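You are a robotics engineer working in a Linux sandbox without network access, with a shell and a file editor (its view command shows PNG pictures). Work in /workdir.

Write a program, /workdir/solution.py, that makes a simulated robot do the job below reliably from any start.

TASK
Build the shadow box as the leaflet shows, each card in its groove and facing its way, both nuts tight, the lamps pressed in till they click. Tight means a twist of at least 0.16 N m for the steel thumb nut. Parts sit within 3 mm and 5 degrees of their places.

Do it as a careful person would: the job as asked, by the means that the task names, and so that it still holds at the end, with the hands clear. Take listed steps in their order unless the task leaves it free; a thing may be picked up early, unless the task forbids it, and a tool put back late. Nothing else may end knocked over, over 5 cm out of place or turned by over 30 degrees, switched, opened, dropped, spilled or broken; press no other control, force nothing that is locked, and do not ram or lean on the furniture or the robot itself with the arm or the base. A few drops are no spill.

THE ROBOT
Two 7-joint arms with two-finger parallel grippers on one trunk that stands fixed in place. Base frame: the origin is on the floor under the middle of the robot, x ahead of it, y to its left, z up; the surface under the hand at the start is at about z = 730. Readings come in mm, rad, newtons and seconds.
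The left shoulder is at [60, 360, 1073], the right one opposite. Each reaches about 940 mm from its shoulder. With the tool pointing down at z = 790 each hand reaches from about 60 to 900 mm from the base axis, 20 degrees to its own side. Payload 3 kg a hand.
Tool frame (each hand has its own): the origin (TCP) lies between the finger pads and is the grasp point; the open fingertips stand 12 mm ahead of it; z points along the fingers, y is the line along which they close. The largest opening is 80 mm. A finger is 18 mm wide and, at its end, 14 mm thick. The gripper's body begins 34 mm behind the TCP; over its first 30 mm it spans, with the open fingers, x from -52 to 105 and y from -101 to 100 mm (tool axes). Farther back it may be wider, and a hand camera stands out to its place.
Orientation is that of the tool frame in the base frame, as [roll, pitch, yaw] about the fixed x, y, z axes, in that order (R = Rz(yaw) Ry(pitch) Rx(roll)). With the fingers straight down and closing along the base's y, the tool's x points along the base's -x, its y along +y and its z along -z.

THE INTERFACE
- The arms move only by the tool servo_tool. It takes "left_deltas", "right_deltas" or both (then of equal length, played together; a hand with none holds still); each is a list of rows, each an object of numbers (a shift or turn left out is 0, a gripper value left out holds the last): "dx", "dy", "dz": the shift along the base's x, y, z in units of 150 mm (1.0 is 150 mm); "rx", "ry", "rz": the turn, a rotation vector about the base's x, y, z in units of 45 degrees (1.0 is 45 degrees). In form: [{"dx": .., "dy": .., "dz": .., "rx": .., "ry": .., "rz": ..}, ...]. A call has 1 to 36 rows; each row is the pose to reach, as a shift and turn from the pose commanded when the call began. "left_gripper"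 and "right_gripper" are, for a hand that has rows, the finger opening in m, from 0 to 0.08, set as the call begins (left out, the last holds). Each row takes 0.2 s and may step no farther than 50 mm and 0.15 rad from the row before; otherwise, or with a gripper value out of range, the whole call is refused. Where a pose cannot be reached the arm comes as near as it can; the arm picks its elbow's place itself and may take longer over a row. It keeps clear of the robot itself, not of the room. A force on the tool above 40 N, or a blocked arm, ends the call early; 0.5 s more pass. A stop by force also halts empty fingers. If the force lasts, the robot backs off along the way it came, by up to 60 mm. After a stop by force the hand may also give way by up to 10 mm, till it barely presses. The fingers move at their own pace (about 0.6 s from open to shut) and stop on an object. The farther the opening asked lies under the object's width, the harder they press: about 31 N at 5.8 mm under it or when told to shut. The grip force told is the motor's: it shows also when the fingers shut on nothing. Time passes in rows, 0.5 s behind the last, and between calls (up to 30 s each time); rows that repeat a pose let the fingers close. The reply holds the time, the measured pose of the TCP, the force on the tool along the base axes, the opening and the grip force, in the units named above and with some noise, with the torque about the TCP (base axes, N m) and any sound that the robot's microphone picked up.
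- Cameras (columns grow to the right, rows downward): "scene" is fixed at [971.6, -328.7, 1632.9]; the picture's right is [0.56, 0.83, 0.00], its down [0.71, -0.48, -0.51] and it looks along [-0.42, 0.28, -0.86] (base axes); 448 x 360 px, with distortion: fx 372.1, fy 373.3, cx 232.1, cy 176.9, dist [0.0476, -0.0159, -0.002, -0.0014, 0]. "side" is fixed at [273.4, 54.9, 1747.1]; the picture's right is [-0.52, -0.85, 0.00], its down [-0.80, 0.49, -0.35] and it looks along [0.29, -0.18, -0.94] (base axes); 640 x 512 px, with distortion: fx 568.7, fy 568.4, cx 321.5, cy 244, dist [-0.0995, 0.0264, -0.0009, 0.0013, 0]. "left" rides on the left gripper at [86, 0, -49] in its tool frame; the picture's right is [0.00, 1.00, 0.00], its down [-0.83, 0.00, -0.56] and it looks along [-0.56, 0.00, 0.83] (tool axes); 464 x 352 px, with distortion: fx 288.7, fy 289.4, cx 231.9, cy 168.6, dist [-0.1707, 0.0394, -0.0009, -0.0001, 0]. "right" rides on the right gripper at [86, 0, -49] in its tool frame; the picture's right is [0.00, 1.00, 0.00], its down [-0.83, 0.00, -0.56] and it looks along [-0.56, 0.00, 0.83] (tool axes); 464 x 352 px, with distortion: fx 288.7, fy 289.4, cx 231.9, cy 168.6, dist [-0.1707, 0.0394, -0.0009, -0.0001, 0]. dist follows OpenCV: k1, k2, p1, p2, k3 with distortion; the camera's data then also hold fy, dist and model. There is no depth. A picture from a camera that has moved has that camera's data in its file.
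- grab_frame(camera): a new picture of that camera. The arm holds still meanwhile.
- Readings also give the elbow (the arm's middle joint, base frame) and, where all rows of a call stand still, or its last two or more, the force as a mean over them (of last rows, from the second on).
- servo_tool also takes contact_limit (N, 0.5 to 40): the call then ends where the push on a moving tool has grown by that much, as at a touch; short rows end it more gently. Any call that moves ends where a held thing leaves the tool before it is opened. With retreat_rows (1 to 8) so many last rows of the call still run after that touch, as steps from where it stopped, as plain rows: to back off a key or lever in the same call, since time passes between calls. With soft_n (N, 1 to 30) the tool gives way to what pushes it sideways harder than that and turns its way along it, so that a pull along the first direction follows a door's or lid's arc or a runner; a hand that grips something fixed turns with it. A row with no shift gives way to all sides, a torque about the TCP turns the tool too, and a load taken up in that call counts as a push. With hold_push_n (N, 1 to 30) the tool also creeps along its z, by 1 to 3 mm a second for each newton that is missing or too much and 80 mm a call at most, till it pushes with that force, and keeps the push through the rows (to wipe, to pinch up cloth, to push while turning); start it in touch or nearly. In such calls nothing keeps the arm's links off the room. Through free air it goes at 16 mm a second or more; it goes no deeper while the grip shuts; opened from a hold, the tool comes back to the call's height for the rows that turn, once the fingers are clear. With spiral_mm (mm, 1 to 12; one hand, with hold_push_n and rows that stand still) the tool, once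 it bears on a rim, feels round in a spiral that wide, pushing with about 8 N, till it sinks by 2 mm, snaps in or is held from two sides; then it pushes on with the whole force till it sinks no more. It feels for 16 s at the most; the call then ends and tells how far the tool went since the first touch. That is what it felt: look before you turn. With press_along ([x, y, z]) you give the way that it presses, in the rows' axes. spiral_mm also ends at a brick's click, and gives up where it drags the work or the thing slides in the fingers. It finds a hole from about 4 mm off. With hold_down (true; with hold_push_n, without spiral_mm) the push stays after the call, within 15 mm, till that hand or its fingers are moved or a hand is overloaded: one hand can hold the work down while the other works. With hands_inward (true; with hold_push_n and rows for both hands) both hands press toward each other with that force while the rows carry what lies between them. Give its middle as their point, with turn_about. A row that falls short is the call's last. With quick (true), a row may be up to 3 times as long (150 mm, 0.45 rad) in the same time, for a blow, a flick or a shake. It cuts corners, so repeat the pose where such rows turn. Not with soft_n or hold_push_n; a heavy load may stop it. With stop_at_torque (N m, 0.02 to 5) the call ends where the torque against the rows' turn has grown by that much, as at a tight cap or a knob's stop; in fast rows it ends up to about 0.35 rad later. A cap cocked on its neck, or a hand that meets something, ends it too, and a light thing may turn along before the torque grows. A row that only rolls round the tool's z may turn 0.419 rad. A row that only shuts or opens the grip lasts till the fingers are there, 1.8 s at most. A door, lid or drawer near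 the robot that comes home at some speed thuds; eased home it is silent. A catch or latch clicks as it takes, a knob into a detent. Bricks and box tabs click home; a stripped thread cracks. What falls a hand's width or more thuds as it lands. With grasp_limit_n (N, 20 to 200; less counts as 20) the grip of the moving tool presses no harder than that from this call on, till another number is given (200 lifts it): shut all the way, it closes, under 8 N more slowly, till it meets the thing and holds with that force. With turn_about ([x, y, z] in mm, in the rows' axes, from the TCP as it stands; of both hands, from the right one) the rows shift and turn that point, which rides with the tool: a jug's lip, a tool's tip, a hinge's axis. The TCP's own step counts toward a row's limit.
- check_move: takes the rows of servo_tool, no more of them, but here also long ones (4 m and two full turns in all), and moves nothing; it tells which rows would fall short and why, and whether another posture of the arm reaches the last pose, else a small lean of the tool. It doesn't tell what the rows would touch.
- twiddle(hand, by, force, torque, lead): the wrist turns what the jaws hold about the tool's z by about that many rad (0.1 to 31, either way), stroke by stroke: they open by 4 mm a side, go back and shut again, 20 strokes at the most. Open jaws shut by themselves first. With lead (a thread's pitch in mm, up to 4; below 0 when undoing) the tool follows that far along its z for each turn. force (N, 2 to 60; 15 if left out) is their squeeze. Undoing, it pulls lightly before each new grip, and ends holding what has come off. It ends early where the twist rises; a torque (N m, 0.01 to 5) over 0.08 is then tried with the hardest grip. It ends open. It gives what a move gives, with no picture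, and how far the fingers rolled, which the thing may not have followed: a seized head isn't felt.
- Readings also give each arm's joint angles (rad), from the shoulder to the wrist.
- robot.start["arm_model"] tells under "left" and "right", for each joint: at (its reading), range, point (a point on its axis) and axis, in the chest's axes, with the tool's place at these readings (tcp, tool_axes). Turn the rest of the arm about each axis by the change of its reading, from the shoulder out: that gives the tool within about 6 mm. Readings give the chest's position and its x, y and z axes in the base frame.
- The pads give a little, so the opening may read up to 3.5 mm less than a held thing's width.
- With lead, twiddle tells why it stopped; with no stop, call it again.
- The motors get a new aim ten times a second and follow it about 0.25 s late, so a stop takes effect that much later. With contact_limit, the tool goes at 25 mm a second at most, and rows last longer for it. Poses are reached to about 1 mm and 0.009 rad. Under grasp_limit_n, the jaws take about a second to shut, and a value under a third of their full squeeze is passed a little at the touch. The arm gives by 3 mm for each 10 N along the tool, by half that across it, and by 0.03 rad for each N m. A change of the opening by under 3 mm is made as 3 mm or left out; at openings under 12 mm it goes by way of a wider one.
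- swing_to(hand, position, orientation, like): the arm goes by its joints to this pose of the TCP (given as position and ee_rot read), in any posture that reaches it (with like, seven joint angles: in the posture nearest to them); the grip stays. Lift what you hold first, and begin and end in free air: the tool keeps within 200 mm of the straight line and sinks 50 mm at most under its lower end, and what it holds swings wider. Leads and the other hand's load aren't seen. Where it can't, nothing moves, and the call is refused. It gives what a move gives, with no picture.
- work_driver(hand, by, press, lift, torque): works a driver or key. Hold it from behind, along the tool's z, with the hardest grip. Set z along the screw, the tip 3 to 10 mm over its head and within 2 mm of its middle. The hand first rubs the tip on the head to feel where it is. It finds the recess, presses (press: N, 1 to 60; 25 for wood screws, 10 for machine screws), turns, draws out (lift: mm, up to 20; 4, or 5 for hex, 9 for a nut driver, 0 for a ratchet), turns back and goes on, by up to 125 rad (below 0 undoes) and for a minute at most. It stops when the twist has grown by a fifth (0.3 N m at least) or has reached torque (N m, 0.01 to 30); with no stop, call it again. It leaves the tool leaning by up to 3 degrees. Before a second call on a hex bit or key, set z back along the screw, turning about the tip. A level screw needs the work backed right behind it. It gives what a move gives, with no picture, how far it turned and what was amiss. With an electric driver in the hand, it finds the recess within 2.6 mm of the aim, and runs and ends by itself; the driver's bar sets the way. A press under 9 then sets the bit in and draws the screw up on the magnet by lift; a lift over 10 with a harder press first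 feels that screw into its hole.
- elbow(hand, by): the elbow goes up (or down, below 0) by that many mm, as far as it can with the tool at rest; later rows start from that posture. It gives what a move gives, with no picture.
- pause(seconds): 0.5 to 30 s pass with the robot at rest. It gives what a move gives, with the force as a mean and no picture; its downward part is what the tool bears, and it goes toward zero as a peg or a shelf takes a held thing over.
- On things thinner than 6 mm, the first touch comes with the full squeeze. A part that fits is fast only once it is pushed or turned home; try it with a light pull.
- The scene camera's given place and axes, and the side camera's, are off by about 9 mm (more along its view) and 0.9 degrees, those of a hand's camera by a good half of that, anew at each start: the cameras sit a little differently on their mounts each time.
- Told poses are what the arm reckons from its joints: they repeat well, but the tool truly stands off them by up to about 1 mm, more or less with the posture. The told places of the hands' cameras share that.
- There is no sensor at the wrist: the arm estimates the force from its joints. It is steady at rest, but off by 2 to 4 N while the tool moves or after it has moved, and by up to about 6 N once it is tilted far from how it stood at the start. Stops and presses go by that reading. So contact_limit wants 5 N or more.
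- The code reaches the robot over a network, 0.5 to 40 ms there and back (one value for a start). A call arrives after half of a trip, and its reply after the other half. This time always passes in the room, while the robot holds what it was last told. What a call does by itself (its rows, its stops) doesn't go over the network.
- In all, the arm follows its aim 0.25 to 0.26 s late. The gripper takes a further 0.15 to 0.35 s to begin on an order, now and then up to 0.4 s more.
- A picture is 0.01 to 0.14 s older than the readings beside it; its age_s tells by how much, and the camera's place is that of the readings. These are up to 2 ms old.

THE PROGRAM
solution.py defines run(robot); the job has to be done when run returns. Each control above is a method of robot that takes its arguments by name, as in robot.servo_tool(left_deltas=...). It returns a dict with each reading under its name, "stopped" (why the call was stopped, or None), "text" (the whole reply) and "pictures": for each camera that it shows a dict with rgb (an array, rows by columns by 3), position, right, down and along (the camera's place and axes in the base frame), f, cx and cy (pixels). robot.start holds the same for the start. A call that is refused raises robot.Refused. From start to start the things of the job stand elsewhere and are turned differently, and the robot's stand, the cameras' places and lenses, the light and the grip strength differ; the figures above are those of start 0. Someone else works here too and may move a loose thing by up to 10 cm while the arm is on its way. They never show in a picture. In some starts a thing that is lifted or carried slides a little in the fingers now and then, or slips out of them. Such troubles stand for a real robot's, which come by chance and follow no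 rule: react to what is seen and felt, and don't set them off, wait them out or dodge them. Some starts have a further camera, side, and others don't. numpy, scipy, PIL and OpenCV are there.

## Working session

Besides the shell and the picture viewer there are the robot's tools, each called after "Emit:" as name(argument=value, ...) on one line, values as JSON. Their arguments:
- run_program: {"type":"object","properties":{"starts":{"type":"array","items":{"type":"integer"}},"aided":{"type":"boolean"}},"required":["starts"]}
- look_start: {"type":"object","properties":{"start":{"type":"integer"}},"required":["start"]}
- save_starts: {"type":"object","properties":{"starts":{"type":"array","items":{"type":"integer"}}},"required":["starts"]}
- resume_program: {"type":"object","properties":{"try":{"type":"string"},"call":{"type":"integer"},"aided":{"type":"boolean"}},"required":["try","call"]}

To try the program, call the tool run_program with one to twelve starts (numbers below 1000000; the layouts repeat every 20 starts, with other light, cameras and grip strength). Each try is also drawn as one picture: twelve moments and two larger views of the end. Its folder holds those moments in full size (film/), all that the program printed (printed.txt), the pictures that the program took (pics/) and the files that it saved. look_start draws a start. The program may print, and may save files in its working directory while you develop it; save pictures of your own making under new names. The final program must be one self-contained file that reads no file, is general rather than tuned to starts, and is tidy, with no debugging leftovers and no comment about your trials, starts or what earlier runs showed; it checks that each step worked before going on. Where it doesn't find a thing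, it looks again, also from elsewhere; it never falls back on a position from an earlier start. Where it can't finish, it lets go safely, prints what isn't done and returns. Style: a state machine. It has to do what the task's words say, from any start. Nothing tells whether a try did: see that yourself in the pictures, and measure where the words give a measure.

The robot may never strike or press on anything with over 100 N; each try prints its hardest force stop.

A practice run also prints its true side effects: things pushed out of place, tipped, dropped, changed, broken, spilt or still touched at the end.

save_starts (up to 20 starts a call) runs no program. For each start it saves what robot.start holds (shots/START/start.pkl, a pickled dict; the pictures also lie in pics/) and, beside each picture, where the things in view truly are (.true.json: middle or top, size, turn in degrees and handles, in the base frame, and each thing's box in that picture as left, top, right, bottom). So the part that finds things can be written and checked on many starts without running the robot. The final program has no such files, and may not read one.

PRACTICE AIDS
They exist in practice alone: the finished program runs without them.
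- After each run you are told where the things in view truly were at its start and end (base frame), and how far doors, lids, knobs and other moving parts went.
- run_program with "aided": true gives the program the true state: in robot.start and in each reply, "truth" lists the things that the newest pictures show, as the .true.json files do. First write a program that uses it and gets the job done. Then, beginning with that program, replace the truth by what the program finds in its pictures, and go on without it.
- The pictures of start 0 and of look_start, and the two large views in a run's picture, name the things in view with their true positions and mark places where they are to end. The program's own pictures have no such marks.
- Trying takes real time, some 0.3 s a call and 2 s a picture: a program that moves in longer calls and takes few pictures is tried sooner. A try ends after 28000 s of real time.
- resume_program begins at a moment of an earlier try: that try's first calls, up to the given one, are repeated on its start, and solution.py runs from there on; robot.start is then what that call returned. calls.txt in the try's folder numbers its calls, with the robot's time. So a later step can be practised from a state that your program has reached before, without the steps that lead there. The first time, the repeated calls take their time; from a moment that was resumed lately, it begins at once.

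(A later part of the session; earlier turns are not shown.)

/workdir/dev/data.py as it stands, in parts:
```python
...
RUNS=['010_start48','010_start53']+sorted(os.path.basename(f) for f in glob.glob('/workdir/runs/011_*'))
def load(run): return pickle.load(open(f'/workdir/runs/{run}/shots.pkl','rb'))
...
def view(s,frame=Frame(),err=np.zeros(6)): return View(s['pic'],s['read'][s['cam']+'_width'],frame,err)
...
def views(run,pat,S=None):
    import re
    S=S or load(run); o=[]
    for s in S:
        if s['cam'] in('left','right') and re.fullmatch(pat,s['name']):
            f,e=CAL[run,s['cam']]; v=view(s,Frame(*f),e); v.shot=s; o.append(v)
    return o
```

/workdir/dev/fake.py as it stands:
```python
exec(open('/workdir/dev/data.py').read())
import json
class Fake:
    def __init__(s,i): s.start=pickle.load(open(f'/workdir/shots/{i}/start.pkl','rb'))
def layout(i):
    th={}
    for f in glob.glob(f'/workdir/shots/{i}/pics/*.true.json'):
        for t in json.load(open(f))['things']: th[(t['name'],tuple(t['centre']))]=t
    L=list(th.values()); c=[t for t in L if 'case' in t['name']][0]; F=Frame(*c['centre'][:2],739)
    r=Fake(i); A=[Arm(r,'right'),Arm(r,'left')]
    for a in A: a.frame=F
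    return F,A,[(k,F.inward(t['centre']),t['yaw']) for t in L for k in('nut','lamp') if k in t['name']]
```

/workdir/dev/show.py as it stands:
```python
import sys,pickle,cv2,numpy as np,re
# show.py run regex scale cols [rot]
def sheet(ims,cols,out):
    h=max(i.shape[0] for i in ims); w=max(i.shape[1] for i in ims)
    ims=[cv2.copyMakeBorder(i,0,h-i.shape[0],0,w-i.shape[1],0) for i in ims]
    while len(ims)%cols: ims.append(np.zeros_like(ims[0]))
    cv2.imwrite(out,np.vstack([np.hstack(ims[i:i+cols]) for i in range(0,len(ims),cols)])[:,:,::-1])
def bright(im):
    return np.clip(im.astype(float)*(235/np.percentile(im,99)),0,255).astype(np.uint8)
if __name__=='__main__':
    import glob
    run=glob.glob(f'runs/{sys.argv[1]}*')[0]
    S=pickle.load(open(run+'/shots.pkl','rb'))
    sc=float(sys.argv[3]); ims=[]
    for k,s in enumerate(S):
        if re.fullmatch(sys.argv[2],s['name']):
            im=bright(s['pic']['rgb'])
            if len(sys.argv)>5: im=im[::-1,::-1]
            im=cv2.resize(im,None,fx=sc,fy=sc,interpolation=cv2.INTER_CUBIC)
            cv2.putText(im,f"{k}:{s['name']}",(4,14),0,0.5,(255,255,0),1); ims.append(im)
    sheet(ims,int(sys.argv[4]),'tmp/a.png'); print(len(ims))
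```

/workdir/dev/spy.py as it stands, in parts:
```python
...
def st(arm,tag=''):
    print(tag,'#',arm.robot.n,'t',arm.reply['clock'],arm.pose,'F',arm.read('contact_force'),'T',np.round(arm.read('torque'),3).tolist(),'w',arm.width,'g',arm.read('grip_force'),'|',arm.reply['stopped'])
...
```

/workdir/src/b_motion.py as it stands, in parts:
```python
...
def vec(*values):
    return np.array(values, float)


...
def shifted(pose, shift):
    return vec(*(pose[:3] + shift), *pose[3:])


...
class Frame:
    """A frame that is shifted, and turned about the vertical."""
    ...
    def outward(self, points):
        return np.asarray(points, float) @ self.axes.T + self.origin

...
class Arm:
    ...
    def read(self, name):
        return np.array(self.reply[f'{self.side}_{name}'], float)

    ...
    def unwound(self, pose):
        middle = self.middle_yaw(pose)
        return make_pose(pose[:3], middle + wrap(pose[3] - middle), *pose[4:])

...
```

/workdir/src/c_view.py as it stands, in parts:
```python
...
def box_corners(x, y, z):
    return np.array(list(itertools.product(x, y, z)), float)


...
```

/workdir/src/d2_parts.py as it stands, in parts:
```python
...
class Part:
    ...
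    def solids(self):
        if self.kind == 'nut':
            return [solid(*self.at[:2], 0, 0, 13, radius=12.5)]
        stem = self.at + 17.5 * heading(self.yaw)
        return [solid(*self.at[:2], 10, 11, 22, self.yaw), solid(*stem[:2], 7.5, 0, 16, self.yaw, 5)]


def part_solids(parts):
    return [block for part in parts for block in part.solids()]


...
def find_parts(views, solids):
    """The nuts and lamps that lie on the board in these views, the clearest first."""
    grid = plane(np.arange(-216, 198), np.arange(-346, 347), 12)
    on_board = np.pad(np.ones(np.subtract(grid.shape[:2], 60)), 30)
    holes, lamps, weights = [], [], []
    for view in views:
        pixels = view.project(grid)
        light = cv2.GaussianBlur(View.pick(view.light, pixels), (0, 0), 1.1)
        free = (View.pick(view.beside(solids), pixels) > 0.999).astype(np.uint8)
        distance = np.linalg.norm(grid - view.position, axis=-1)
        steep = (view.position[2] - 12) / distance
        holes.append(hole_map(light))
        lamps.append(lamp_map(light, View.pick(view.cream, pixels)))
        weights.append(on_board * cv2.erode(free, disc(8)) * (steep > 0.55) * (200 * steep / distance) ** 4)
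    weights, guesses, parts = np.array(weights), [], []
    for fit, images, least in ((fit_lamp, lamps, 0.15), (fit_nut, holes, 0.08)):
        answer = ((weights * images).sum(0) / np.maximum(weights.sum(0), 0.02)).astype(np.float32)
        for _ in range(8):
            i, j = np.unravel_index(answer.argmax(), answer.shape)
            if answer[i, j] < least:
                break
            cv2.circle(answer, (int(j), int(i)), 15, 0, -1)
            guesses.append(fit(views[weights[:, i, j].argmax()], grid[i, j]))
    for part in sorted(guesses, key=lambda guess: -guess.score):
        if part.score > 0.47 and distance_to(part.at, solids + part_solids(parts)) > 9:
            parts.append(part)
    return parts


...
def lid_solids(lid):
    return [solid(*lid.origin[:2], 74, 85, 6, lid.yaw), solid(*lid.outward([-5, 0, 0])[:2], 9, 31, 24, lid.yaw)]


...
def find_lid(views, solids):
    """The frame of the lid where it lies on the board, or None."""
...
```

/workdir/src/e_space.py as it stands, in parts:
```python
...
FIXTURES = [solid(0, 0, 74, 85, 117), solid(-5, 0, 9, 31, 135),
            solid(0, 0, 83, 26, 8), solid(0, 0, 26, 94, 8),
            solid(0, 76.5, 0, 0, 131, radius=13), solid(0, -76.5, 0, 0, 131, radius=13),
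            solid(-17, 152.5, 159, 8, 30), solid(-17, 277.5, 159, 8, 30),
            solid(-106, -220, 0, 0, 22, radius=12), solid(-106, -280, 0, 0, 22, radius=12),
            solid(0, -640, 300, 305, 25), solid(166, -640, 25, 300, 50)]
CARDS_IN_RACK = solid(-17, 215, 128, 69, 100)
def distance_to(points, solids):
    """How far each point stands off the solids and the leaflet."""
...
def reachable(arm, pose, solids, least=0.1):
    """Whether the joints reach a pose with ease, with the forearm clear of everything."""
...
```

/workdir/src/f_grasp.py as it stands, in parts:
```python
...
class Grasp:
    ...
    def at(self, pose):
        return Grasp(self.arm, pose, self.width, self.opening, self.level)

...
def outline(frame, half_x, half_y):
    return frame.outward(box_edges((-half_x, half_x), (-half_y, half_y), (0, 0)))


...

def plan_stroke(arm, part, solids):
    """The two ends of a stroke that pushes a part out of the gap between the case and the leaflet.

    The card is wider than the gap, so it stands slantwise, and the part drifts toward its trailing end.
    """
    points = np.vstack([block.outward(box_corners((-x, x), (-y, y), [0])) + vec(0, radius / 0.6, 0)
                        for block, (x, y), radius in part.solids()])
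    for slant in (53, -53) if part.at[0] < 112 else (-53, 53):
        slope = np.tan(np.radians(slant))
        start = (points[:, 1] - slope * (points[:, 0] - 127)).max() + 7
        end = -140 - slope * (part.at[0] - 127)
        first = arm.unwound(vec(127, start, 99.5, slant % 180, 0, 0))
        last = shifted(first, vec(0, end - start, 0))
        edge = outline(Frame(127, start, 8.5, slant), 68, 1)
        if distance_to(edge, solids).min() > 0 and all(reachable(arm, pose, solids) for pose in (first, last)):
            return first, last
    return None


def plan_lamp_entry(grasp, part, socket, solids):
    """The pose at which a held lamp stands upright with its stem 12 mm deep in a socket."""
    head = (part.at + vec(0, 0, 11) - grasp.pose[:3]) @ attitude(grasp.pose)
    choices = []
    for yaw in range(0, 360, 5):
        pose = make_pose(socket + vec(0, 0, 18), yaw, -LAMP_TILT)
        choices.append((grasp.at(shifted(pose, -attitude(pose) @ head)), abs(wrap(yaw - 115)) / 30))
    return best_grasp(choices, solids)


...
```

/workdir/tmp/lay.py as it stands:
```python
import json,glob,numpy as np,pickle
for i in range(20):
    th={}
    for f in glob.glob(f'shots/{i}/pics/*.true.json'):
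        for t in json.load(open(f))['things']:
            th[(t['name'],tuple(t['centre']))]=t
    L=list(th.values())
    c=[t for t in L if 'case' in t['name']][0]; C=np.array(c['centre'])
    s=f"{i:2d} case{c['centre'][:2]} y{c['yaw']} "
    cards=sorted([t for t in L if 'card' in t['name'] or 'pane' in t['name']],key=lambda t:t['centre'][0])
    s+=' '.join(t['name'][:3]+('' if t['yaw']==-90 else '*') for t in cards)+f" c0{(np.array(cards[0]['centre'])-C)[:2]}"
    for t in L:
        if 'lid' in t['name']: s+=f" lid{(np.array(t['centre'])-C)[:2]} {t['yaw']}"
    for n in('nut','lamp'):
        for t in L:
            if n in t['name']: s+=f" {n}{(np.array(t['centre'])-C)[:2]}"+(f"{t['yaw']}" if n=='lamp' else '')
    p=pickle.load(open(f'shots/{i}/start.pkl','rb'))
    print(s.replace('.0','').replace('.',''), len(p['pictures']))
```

```bash
cd /workdir && for r in runs/015*; do echo $r; stat -c '%y %n' $r/states.txt; grep real $r/states.txt | tail -1; done; grep -v '^      ' runs/014_start19/states.txt; ls runs/015_start13; cat runs/015_start13/printed.txt | cut -c1-220
```

```text
runs/015_start0
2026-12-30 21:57:00.228946611 +0000 runs/015_start0/states.txt
75 t116 real145 clear_gap ['blue card']
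runs/015_start13
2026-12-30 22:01:59.808957560 +0000 runs/015_start13/states.txt
173 t272 real432 clear_gap ['blue card']
runs/015_start15
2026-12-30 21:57:47.036948321 +0000 runs/015_start15/states.txt
86 t140 real192 clear_gap ['blue card']
runs/015_start17
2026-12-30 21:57:24.216947487 +0000 runs/015_start17/states.txt
73 t118 real155 clear_gap ['blue card']
runs/015_start5
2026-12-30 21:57:45.720948273 +0000 runs/015_start5/states.txt
85 t142 real191 clear_gap ['blue card']
runs/015_start6
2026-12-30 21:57:32.160947778 +0000 runs/015_start6/states.txt
84 t133 real178 clear_gap ['blue card']
0 t0 find_case ['blue card']
6 t13 measure_left ['blue card']
30 t45 read_rack ['blue card']
36 t54 measure_right ['blue card']
60 t88 survey ['blue card']
70 t106 take_card ['blue card']
76 t122 insert_card ['blue card']
80 t131 check_card ['blue card']
82 t134 take_card ['gold card']
87 t144 insert_card ['gold card']
91 t153 check_card ['gold card']
93 t155 take_card ['grey card']
98 t165 insert_card ['grey card']
102 t174 check_card ['grey card']
104 t176 take_card ['teal card']
109 t186 insert_card ['teal card']
113 t195 check_card ['teal card']
115 t198 take_card ['green card']
120 t207 insert_card ['green card']
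124 t216 check_card ['green card']
126 t219 take_card ['red card']
131 t228 insert_card ['red card']
135 t238 check_card ['red card']
137 t240 take_card ['white card']
142 t249 insert_card ['white card']
146 t258 check_card ['white card']
148 t261 take_card ['pane']
153 t272 insert_card ['pane']
157 t282 check_card ['pane']
159 t285 measure_case ['lid']
170 t298 take_lid ['lid']
180 t318 survey ['lid']
190 t332 measure_case ['lid']
200 t345 take_lid ['lid']
209 t362 survey ['lid']
219 t374 measure_case ['lid']
229 t386 take_lid ['lid']
236 t400 survey ['lid']
246 t412 measure_case ['lid']
257 t425 take_lid ['lid']
264 t439 place_lid ['lid']
268 t447 check_lid ['lid']
270 t453 read_sockets ['right nut']
272 t455 take_part ['right nut']
279 t469 start_nut ['right nut']
284 t485 tighten_nut ['right nut']
290 t655 read_sockets ['left nut']
292 t657 take_part ['left nut']
299 t673 start_nut ['left nut']
304 t688 tighten_nut ['left nut']
310 t861 read_sockets ['left lamp']
312 t864 take_part ['left lamp']
320 t878 move_part ['left lamp']
324 t887 take_part ['left lamp']
332 t904 insert_lamp ['left lamp']
340 t918 press_lamp ['left lamp']
344 t929 read_sockets ['right lamp']
346 t931 take_part ['right lamp']
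353 t944 move_part ['right lamp']
358 t957 take_part ['right lamp']
365 t968 insert_lamp ['right lamp']
373 t983 press_lamp ['right lamp']
377 t994 finish []
calls.txt
film
film.png
pics
printed.txt
shots.pkl
solution.py
states.pkl
states.txt
   down [-0.2 -0.2  0.6  0.2  0.1  0.1]
 # 62 t 105.0 [126.2 -22.9  99.6  52.9   0.2   0.2] F [ 0.   0.3 -0.5] T [-0.04, -0.02, -0.12] w 2.1 g 37.7 | None
    lamp [(array([ -75.5, -225. ,   10.9]), 90, 165.0), (array([117. , -61.4,  10.9]), 90, -21.0)]
 # 64 t 106.5 [126.7 -43.   99.7  52.9   0.1   0.2] F [0.3 1.8 0.7] T [-0.26, 0.06, 0.0] w 2.1 g 38.2 | None
    lamp [(array([ -75.5, -225. ,   10.9]), 90, 165.0), (array([124. , -64.4,  10.9]), 90, -21.0)]
 # 66 t 108.1 [126.7 -64.1  99.7  52.9   0.1   0.2] F [ 0.2  1.3 -0.1] T [-0.18, 0.06, -0.01] w 2.1 g 38.3 | None
    lamp [(array([ -75.5, -225. ,   10.9]), 90, 165.0), (array([138. , -70.3,  10.9]), 90, -21.0)]
 # 68 t 109.6 [126.5 -84.9  99.7  52.9   0.1   0.2] F [-0.1  0.8  1.3] T [-0.02, 0.04, -0.08] w 2.1 g 38.4 | None
    lamp [(array([ -75.5, -225. ,   10.9]), 90, 165.0), (array([156. , -78.3,  10.9]), 90, 160.0)]
 # 70 t 111.1 [ 126.3 -105.2  100.    52.9    0.1    0.2] F [0.8 2.1 2.9] T [-0.23, 0.13, -0.04] w 2.1 g 38.0 | None
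    lamp [(array([ -75.5, -225. ,   10.9]), 90, 165.0), (array([161. , -80.2,  10.9]), 90, 160.0)]
   down [-0.9 -0.   0.3  0.  -0.1 -0. ]
 # 96 t 155.3 [127.6 -18.8  99.8 126.8  -0.3   0. ] F [0.6 2.  0.6] T [-0.21, 0.1, 0.03] w 2.1 g 38.1 | None
    lamp [(array([ -75.5, -225. ,   10.9]), 90, 165.0), (array([158.1, -91.3,  10.9]), 90, 155.0)]
 # 98 t 156.6 [126.9 -38.3  99.9 126.8  -0.3  -0.1] F [0.7 1.5 0. ] T [-0.17, 0.09, -0.01] w 2.1 g 37.6 | None
    lamp [(array([ -75.5, -225. ,   10.9]), 90, 165.0), (array([ 152.1, -107.3,   10.9]), 90, 140.0)]
 # 100 t 157.9 [127.3 -58.9 100.4 126.8  -0.3  -0.1] F [0.7 0.6 1. ] T [-0.1, 0.13, -0.02] w 2.1 g 37.8 | None
    lamp [(array([ -75.5, -225. ,   10.9]), 90, 165.0), (array([ 145.2, -117.3,   10.9]), 90, 127.0)]
 # 102 t 159.2 [126.6 -78.  100.1 126.8  -0.3  -0.1] F [0.6 2.3 1.7] T [-0.37, 0.18, -0.01] w 2.1 g 38.2 | None
    lamp [(array([ -75.5, -225. ,   10.9]), 90, 165.0), (array([ 137.2, -127.3,   10.9]), 90, 114.0)]
 # 104 t 160.6 [126.8 -97.5  99.8 126.8  -0.3  -0.1] F [0.6 0.5 2. ] T [-0.15, 0.04, 0.05] w 2.1 g 37.9 | None
    lamp [(array([ -75.5, -225. ,   10.9]), 90, 165.0), (array([ 130.2, -135.3,   10.9]), 90, 95.0)]
   down [-0.  -0.2  0.9  0.1 -0.1  0.2]
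 # 130 t 207.4 [126.8  63.3  99.6  53.   -0.3   0.1] F [0.4 0.7 0.9] T [-0.1, 0.13, -0.06] w 2.1 g 37.8 | None
    nut [(array([-165.6, -202.3,    5.9]), 0, -17.0), (array([149.5,  71.7,   5.9]), 0, -150.0)]
 # 132 t 210.1 [127.   10.5  99.9  53.2  -0.3   0.3] F [0.2 1.7 2.1] T [-0.07, 0.18, -0.01] w 2.1 g 38.1 | None
    nut [(array([-165.6, -202.3,    5.9]), 0, -17.0), (array([158.7,  34.7,   6.9]), 0, -149.0)]
 # 134 t 212.8 [127.2 -41.8  99.6  53.2  -0.3   0.2] F [0.6 0.2 0.3] T [-0.01, 0.2, -0.1] w 2.1 g 37.8 | None
    nut [(array([-165.6, -202.3,    5.9]), 0, -17.0), (array([159.8, -18.2,   6.9]), 1, -149.0)]
 # 136 t 215.5 [126.6 -94.4  99.5  53.1  -0.3   0.2] F [1.1 2.9 1.6] T [-0.25, 0.28, 0.03] w 2.1 g 37.8 | None
    nut [(array([-165.6, -202.3,    5.9]), 0, -17.0), (array([160. , -69.2,   5.9]), 0, -150.0)]
 # 138 t 218.3 [ 127.2 -146.9   99.5   53.2   -0.3    0.2] F [0.9 2.8 1.1] T [-0.18, 0.21, -0.01] w 2.1 g 38.1 | None
    nut [(array([-165.6, -202.3,    5.9]), 0, -17.0), (array([ 161.2, -121.2,    6.9]), 0, -149.0)]
   down [-0.5  0.5  0.1  0.1 -0.4  0.1]
parts [('nut', array([-165.1, -203.1]), 0), ('lamp', array([ -72.5, -216.8]), -105), ('lamp', array([ 131.2, -168.8]), 0)] lid [  58.3 -252.5    6. ] 90.01159746378566
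Not done: blue card, gold card, grey card, teal card, green card, red card, white card, pane, lid, right nut, left nut, left lamp, right lamp
```

```bash
cd /workdir && python3 tmp/lay.py 2>&1 | cut -c1-220; cat runs/014_start19/printed.txt | cut -c1-200
```

```text
 0 case[638, -55] y-90 red gre whi tea gol cle gre blu c0[-143  215] lid[  30 -250] 5 nut[-130 -273] nut[-139  -10] lamp[109 -60]135 lamp[-166 -215]-122 4
 1 case[488, -55] y-90 red gre whi tea gol cle gre blu c0[-143  215] lid[  60 -215] -90 nut[-164 -230] nut[-109   -4] lamp[-119 -103]-9 lamp[-121 -247]-24 4
 2 case[438, -5] y-90 red gre whi tea gol cle gre blu c0[-143  215] lid[  60 -215] -90 nut[-164 -205] nut[-170   68] lamp[-155 -285]-139 lamp[ -83 -261]134 4
 3 case[538, -55] y-90 red gre whi tea gol cle gre blu c0[-143  215] lid[  60 -215] -90 nut[-169 -158] nut[-159  -44] lamp[ -53 -244]-15 lamp[ -68 -281]100 4
 4 case[538, -5] y-90 red gre whi tea gol cle gre blu c0[-143  215] lid[  60 -215] -90 nut[-124  -40] nut[ -49 -186] lamp[-101    9]88 lamp[-169 -256]129 4
 5 case[538, 45] y-90 red gre whi tea gol cle gre blu c0[-143  215] lid[  60 -215] -90 nut[-131 -101] nut[-170 -204] lamp[145 -43]31 lamp[ -68 -140]-18 4
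 6 case[488, -5] y-90 red gre whi tea gol cle gre blu c0[-143  215] lid[  60 -215] -90 nut[-142 -215] nut[ 117 -101] lamp[-108   57]-137 lamp[ -60 -222]134 4
 7 case[538, -5] y-90 red gre whi tea gol cle gre blu c0[-143  215] lid[  60 -215] -90 nut[-118   30] nut[-151 -252] lamp[-113 -188]-106 lamp[-154 -201]-113 4
 8 case[438, 95] y-90 red gre whi tea gol cle gre blu c0[-143  215] lid[  60 -215] -90 nut[-107 -104] nut[-158    4] lamp[ -44 -132]-59 lamp[-138 -261]102 4
 9 case[538, 45] y-90 red gre whi tea gol cle gre blu c0[-143  215] lid[  42 -239] -4 nut[-113 -120] nut[  63 -121] lamp[-169   94]-78 lamp[-158 -139]-119 4
10 case[488, -55] y-90 red gre whi tea gol cle gre blu c0[-143  215] lid[  57 -232] 97 nut[-110  -84] nut[ -55 -115] lamp[ -72 -186]110 lamp[-135   21]-154 4
11 case[488, -105] y-90 red gre whi tea gol cle gre blu c0[-143  215] lid[  60 -215] -90 nut[131 -53] nut[-117   83] lamp[-161 -195]-87 lamp[ -64 -188]175 4
12 case[538, -5] y-90 red gre whi tea gol cle gre blu c0[-143  215] lid[  60 -215] -90 nut[ -46 -221] nut[-110 -138] lamp[-164  -86]138 lamp[-169  -30]-170 4
13 case[538, -5] y-90 red gre whi tea gol cle gre blu c0[-143  215] lid[  60 -215] -90 nut[-166 -203] nut[133  95] lamp[ -75 -226]-105 lamp[105 -58]70 4
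14 case[488, -55] y-90 red gre whi tea gol cle gre blu c0[-143  215] lid[  57 -243] 91 nut[ -59 -135] nut[-169  -35] lamp[-102  -56]61 lamp[ -45 -294]97 4
15 case[588, 95] y-90 red gre whi tea gol cle gre blu c0[-143  215] lid[  60 -215] -90 nut[-165 -128] nut[107 -31] lamp[ -45 -267]168 lamp[-165    4]-112 4
16 case[488, -55] y-90 red gre whi tea gol cle gre blu c0[-143  215] lid[  60 -215] -90 nut[-131   36] nut[135 -58] lamp[ -90 -264]147 lamp[-158  -30]52 4
17 case[488, -5] y-90 red gre whi tea gol cle gre blu c0[-143  215] lid[  -1 -237] -171 nut[-117  -81] nut[140 -42] lamp[-167 -218]161 lamp[-172  -65]130 4
18 case[488, -55] y-90 red gre whi tea gol cle gre blu c0[-143  215] lid[  60 -215] -90 nut[-98 -82] nut[103 -60] lamp[-166  -16]2 lamp[-140 -137]-90 4
19 case[588, -5] y-90 red gre whi tea gol cle gre blu c0[-143  215] lid[  60 -215] -90 nut[-171   28] nut[-142 -285] lamp[-141 -165]-118 lamp[-124  -51]65 4
   tint [[ 3.4 -0.3  0.5]] [[ 3.2  0.2 -0.4]] [ 3.3 -0.4  0.5] [0.1] [1.]
blue card is in place
   tint [[ 4.1  0.3 -0.9]] [[ 2.8 -0.1  0.3]] [ 4.1  0.2 -0.7] [0.2] [1.2]
gold card is in place
   tint [[4.2 0.  0. ]] [[ 3.3 -0.  -0.3]] [4. 0. 0.] [0.1] [0.3]
grey card is in place
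   tint [[ 3.5 -1.  -0. ]] [[ 1.7 -0.8  0.3]] [ 3.6 -1.1  0. ] [0.1] [0.6]
teal card is in place
   tint [[ 3.5 -0.7 -0.4]] [[ 3.7 -0.2 -0.1]] [ 3.4 -0.7 -0.4] [0.1] [0.6]
green card is in place
   tint [[3.4 1.4 0.1]] [[2.7 0.3 0.1]] [2.8 1.7 0.1] [0.3] [1.4]
red card is in place
   tint [[ 4.6  0.  -0.1]] [[ 2.4 -0.6 -0.1]] [ 4.5  0.  -0.1] [0.] [0.8]
white card is in place
   tint [[ 4.6 -0.  -0. ]] [[ 2.6  0.1 -0.2]] [ 4.6  0.  -0. ] [0.] [0.5]
pane is in place
take_lid: the right arm stopped: stopped in row 3 (right hand): the held thing left the tool; the commanded pose is now the measured one
take_lid: the right arm stopped: stopped in row 3 (right hand): the held thing left the tool; the commanded pose is now the measured one
take_lid: the fingers stand 0.0 mm apart on a thing of 16 mm
   lid top 135.46736582252151
lid is in place
   case [0.  0.7 0. ] -0.09977771189577882
   nut touch [  0.2 -75.  141.2  73.    0.5   0. ]
   nut spiral [ -2.  -79.1 137.   71.1   0.    0.1] stopped in row 6 (right hand): it sank and bears again, or is held from two sides; the commanded pose is now the measured one
   twiddle [  -1.9  -78.3  134.6 -109.4   -0.    -0. ] None
   twiddle [  -1.9  -78.   131.9 -110.7   -0.1   -0.8] None
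   twiddle [ -2.1 -78.1 131.8  80.5  -0.2   0.4] the twist at the wrist rose to the torque asked for
   nut top 130.46736582252151
right nut is in place
   case [-0.3 -0.5  0. ] -0.5549093934001693
   nut touch [  0.1  75.8 142.3  84.4   0.1  -0.1]
   nut spiral [ -1.9  75.4 137.1  84.5  -0.1   0. ] stopped in row 6 (right hand): it sank and bears again, or is held from two sides; the commanded pose is now the measured one
   twiddle [ -2.   75.2 134.3 -85.8  -0.4   0.4] None
   twiddle [ -1.5  75.  132.1 -86.   -0.2  -0.2] None
   twiddle [ -1.9  75.2 130.9  37.4  -0.2   0.2] the twist at the wrist rose to the torque asked for
   nut top 130.16736582252156
left nut is in place
   case [-0.3 -0.1  0. ] -0.60053246839858
   lamp touch False [ 57.6  28.5 137.2 114.7 -44.7   0.1] [ 58.   29.  137.1 115.  -45.    0. ] [ 0.9 -0.4  2.7]
   lamp top 138.66736582252156
HEARD 343 928.1 snap
   pressed [ 56.5  34.4 149.5  78.6   0.   -0.1] [-8.8 -4.4 29.6] snap
left lamp is in place
   case [0.2 0.6 0. ] -0.60053246839858
   lamp touch False [ 57.6 -40.6 136.3 114.7 -45.4  -0. ] [ 57.8 -40.3 137.1 115.  -45.    0. ] [ 0.3 -0.1  3. ]
   lamp top 138.76736582252158
HEARD 376 992.9 snap
   pressed [ 55.9 -34.8 149.2  73.8  -0.3  -0.3] [-7.7 -4.3 30. ] snap
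right lamp is in place
The shadow box is built.
```

```bash
cd /workdir && cat tmp/t7.py dev/data.py tmp/t4.py; time python3 tmp/t7.py
```

```text
exec(open('/workdir/dev/fake.py').read())
for i in (0,11):
  F,A,T=layout(i); print('layout',i)
  for y in (150,135,120,105,-105,-115,-125,-135,-150,-165):
    o=[]
    for x in range(90,160,15):
        s=''
        for p in (Part('nut',vec(x,y)),Part('lamp',vec(x,y),53),Part('lamp',vec(x,y),-53),Part('lamp',vec(x,y),127)):
            g,w=plan_grasp(A[:1],p,FIXTURES); s+='.' if g is None else str(min(9,int(g.room(FIXTURES))))
        o.append(s)
    print(f'{y:5d}',*o)
import glob,pickle,sys,time,os
sys.path.insert(0,'/workdir/dev')
for f in sorted(glob.glob('/workdir/src/*.py')): exec(compile(open(f).read(),f,'exec'))
from show import sheet,bright
np.set_printoptions(precision=2,suppress=True,linewidth=170)
RUNS=['010_start48','010_start53']+sorted(os.path.basename(f) for f in glob.glob('/workdir/runs/011_*'))
def load(run): return pickle.load(open(f'/workdir/runs/{run}/shots.pkl','rb'))
def true_case(S):
    for s in S:
        for t in s['truth'] or []:
            if 'case' in t['name']: return Frame(t['centre'][0],t['centre'][1],739)
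def view(s,frame=Frame(),err=np.zeros(6)): return View(s['pic'],s['read'][s['cam']+'_width'],frame,err)
def label(im,t):
    im=np.ascontiguousarray(im); cv2.putText(im,t,(3,12),0,0.42,(255,255,0),1); return im
CAL=pickle.load(open('/workdir/tmp/cal.pkl','rb'))
def views(run,pat,S=None):
    import re
    S=S or load(run); o=[]
    for s in S:
        if s['cam'] in('left','right') and re.fullmatch(pat,s['name']):
            f,e=CAL[run,s['cam']]; v=view(s,Frame(*f),e); v.shot=s; o.append(v)
    return o
exec(open('/workdir/dev/data.py').read())
for r in RUNS:
    S=load(r); F=true_case(S); vs=views(r,'survey.*',S)
    T={}
    for s in S[:20]:
        for t in s['truth']:
            if s['name'][0]!='n' and any(k in t['name'] for k in('nut','lamp','lid')): T[t['name'].split()[-1],tuple(np.round(F.inward(t['centre'])[:2]/8))]=t
    solids=FIXTURES+[CARDS_IN_RACK]
    t0=time.time(); lid=find_lid(vs,solids); t1=time.time()
    tl=[t for k,t in T.items() if k[0]=='lid'][0]
    print(r,'lid',None if lid is None else (lid.origin[:2]-F.inward(tl['centre'])[:2],round(wrap(lid.yaw-tl['yaw']-90),2)),end=' ')
    solids=solids+lid_solids(lid)
    for v in views(r,'near_lid',S):
        l,n=fit_lid(v,lid,3); print('near',l.origin-lid.origin,round(l.yaw-lid.yaw,2),n,end=' ')
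    P=find_parts(vs,solids); print(f'{t1-t0:.1f} {time.time()-t1:.1f}s')
    near=[(v,find_parts([v],solids)) for v in views(r,'near_(nut|lamp)',S)]
    for p in P:
        c=p.at+(10*heading(p.yaw) if p.kind=='lamp' else 0)
        e=min((c[:2]-F.inward(t['centre'])[:2] for k,t in T.items() if k[0]==p.kind),key=np.linalg.norm)
        o=[f"{(q.at-p.at)[:2]} {wrap(q.yaw-p.yaw):.0f} s{q.score:.2f}" for v,Q in near for q in Q if q.kind==p.kind and np.linalg.norm(q.at-p.at)<8 and np.linalg.norm(F.inward(v.shot['read']['right_position'])[:2]-c[:2])<6]
        print('    ',p.kind,np.round(p.at[:2]),f'{p.yaw:.0f} s{p.score:.2f} err',e,o)
    for v,Q in near:
        for q in Q:
            if all(np.linalg.norm(q.at-p.at)>8 for p in P): print('    EXTRA',q.kind,q.at,round(q.score,2))
layout 0
  150 .... .... .... .... ....
  135 .... .... .... .... ....
  120 .... .... .... .... ....
  105 .... .... .... .... ....
 -105 2... .... .... .... ....
 -115 658. ..2. .... .... ....
 -125 9992 4.9. .... .... ....
 -135 9999 9.99 .... .... ....
 -150 9999 9599 9488 ..4. 5...
 -165 9999 9999 9999 9799 9...
layout 11
  150 33.. 53.. 2... .... ....
  135 .... .... .... .... ....
  120 .... .... .... .... ....
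  105 .... .... .... .... ....
 -105 .... .... .... .... ....
 -115 858. ..2. .... .... ....
 -125 9999 4.2. 2... .... ....
 -135 9999 9.99 2.9. ..3. 6...
 -150 9999 9599 9499 9.66 9...
 -165 9999 9999 9999 9799 9..6
real	2m1.871s
user	2m1.899s
sys	0m0.076s
```

```bash
cd /workdir && cp -r src tmp/src_v1 && python3 - <<'E'
import re
p='src/f_grasp.py'; s=open(p).read()
a=s.index('def plan_stroke'); b=s.index('def plan_lamp_entry')
s=s[:a]+'''def plan_stroke(arm, part, solids):
    """The poses of a stroke with a card that pushes a part along the gap between the case and the leaflet.

    The card is wider than the gap, so it stands slantwise, and the part drifts toward its trailing end.
    That end runs along the case and then round its corner, into the open. Where there is no room to
    start like that, the part is pushed a little way with the opposite slant.
    """
    points = np.vstack([block.outward(box_corners((-x, x), (-y, y), [0])) + vec(0, radius / 0.6, 0)
                        for block, (x, y), radius in part.solids()])
    for slant in (-53, 53):
        slope = np.tan(np.radians(slant))
        start = (points[:, 1] - slope * (points[:, 0] - 127)).max() + 7
        end = min(start, -146) if slant < 0 else min(start - 40, -40)
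        first = arm.unwound(vec(127, start, 99.5, slant % 180, 0, 0))
        stroke = [first, shifted(first, vec(0, end - start, 0))]
        if slant < 0:
            x = max(76, part.at[0] - 0.36 * (start - end))
            at_corner = vec(x, end + slope * (x - 127) - 21, 0)
            sweep = max(range(30, 91, 10), key=lambda far: distance_to(at_corner - far * vec(0.95, 0.32, 0), solids))
            stroke.append(shifted(stroke[1], -sweep * vec(1, 0.25, 0)))
        edge = outline(Frame(127, start, 8.5, slant), 68, 1)
        if distance_to(edge, solids).min() > 0 and all(reachable(arm, pose, solids) for pose in stroke):
            return stroke
    return None


'''+s[b:]
open(p,'w').write(s)
E
cat > tmp/t8.py <<'E'
exec(open('/workdir/dev/data.py').read())
import inspect
src=open('/workdir/src/d2_parts.py').read().replace("part_solids(parts)) > 9","part_solids(parts)) > 3")
exec(src)
S=load('015_start13'); st=pickle.load(open('/workdir/runs/015_start13/states.pkl','rb'))
f,e=st[-1]['blob']['arms'][0]
vs=[view(s,Frame(*f),vec(*e)) for s in S if s['name'].startswith('survey')][-15:]
lid=Frame(*st[-1]['blob']['lid'])
for n in (5,10,15):
    print([(p.kind,p.at[:2].round(),round(p.yaw),round(p.score,2)) for p in find_parts(vs[:n],FIXTURES+[CARDS_IN_RACK]+lid_solids(lid))])
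for r in RUNS:
    S=load(r); vs=views(r,'survey.*',S); solids=FIXTURES+[CARDS_IN_RACK]; solids=solids+lid_solids(find_lid(vs,solids))
    print(r,[(p.kind,p.at[:2].round().tolist(),round(p.score,2)) for p in find_parts(vs,solids)])
E
time python3 tmp/t8.py
```

```text
[('nut', array([-165., -204.]), 0, np.float32(0.96)), ('nut', array([ 162., -123.]), 0, np.float32(0.87)), ('lamp', array([ -73., -216.]), -105, np.float32(0.81)), ('lamp', array([ 131., -169.]), 0, np.float32(0.74))]
[('nut', array([-165., -204.]), 0, np.float32(0.96)), ('nut', array([ 162., -123.]), 0, np.float32(0.89)), ('lamp', array([ -72., -217.]), -105, np.float32(0.81)), ('lamp', array([ 131., -169.]), 0, np.float32(0.74))]
[('nut', array([-165., -203.]), 0, np.float32(0.94)), ('nut', array([ 162., -123.]), 0, np.float32(0.89)), ('lamp', array([ -72., -217.]), -105, np.float32(0.81)), ('lamp', array([ 131., -169.]), 0, np.float32(0.74))]
010_start48 [('nut', [-158.0, 4.0], np.float32(0.97)), ('nut', [-107.0, -104.0], np.float32(0.91)), ('lamp', [-136.0, -272.0], np.float32(0.78)), ('lamp', [-48.0, -124.0], np.float32(0.75))]
010_start53 [('nut', [-166.0, -203.0], np.float32(0.81)), ('nut', [133.0, 95.0], np.float32(0.8)), ('lamp', [-72.0, -216.0], np.float32(0.75)), ('lamp', [102.0, -67.0], np.float32(0.66))]
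011_start42 [('nut', [-164.0, -206.0], np.float32(0.94)), ('nut', [-170.0, 68.0], np.float32(0.91)), ('lamp', [-76.0, -268.0], np.float32(0.78)), ('lamp', [-148.0, -279.0], np.float32(0.72))]
011_start45 [('nut', [-170.0, -205.0], np.float32(0.79)), ('lamp', [137.0, -49.0], np.float32(0.78)), ('lamp', [-77.0, -138.0], np.float32(0.76)), ('nut', [-131.0, -101.0], np.float32(0.66))]
011_start47 [('nut', [-118.0, 30.0], np.float32(0.99)), ('nut', [-151.0, -252.0], np.float32(0.86)), ('lamp', [-110.0, -179.0], np.float32(0.82)), ('lamp', [-151.0, -193.0], np.float32(0.81))]
011_start49 [('nut', [-113.0, -119.0], np.float32(0.86)), ('lamp', [-170.0, 105.0], np.float32(0.72)), ('lamp', [-153.0, -130.0], np.float32(0.69)), ('nut', [62.0, -120.0], np.float32(0.65))]
011_start50 [('lamp', [-126.0, 25.0], np.float32(0.71)), ('lamp', [-70.0, -196.0], np.float32(0.7)), ('nut', [-110.0, -84.0], np.float32(0.6)), ('nut', [-55.0, -115.0], np.float32(0.5))]
011_start51 [('nut', [-117.0, 83.0], np.float32(0.99)), ('nut', [131.0, -53.0], np.float32(0.92)), ('lamp', [-54.0, -188.0], np.float32(0.83)), ('lamp', [-162.0, -185.0], np.float32(0.83))]
011_start57 [('nut', [140.0, -42.0], np.float32(0.82)), ('lamp', [-165.0, -73.0], np.float32(0.73)), ('lamp', [-158.0, -221.0], np.float32(0.7)), ('nut', [-117.0, -81.0], np.float32(0.63))]
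011_start58 [('nut', [103.0, -60.0], np.float32(0.88)), ('lamp', [-176.0, -16.0], np.float32(0.8)), ('lamp', [-139.0, -128.0], np.float32(0.76)), ('nut', [-98.0, -82.0], np.float32(0.74))]
011_start60 [('nut', [-139.0, -10.0], np.float32(0.93)), ('lamp', [-166.0, -205.0], np.float32(0.79)), ('nut', [-131.0, -273.0], np.float32(0.76)), ('lamp', [112.0, -70.0], np.float32(0.73))]
011_start75 [('nut', [-165.0, -128.0], np.float32(0.87)), ('nut', [107.0, -31.0], np.float32(0.81)), ('lamp', [-162.0, 12.0], np.float32(0.75)), ('lamp', [-34.0, -269.0], np.float32(0.74))]
real	0m14.735s
user	0m14.353s
sys	0m0.650s
```

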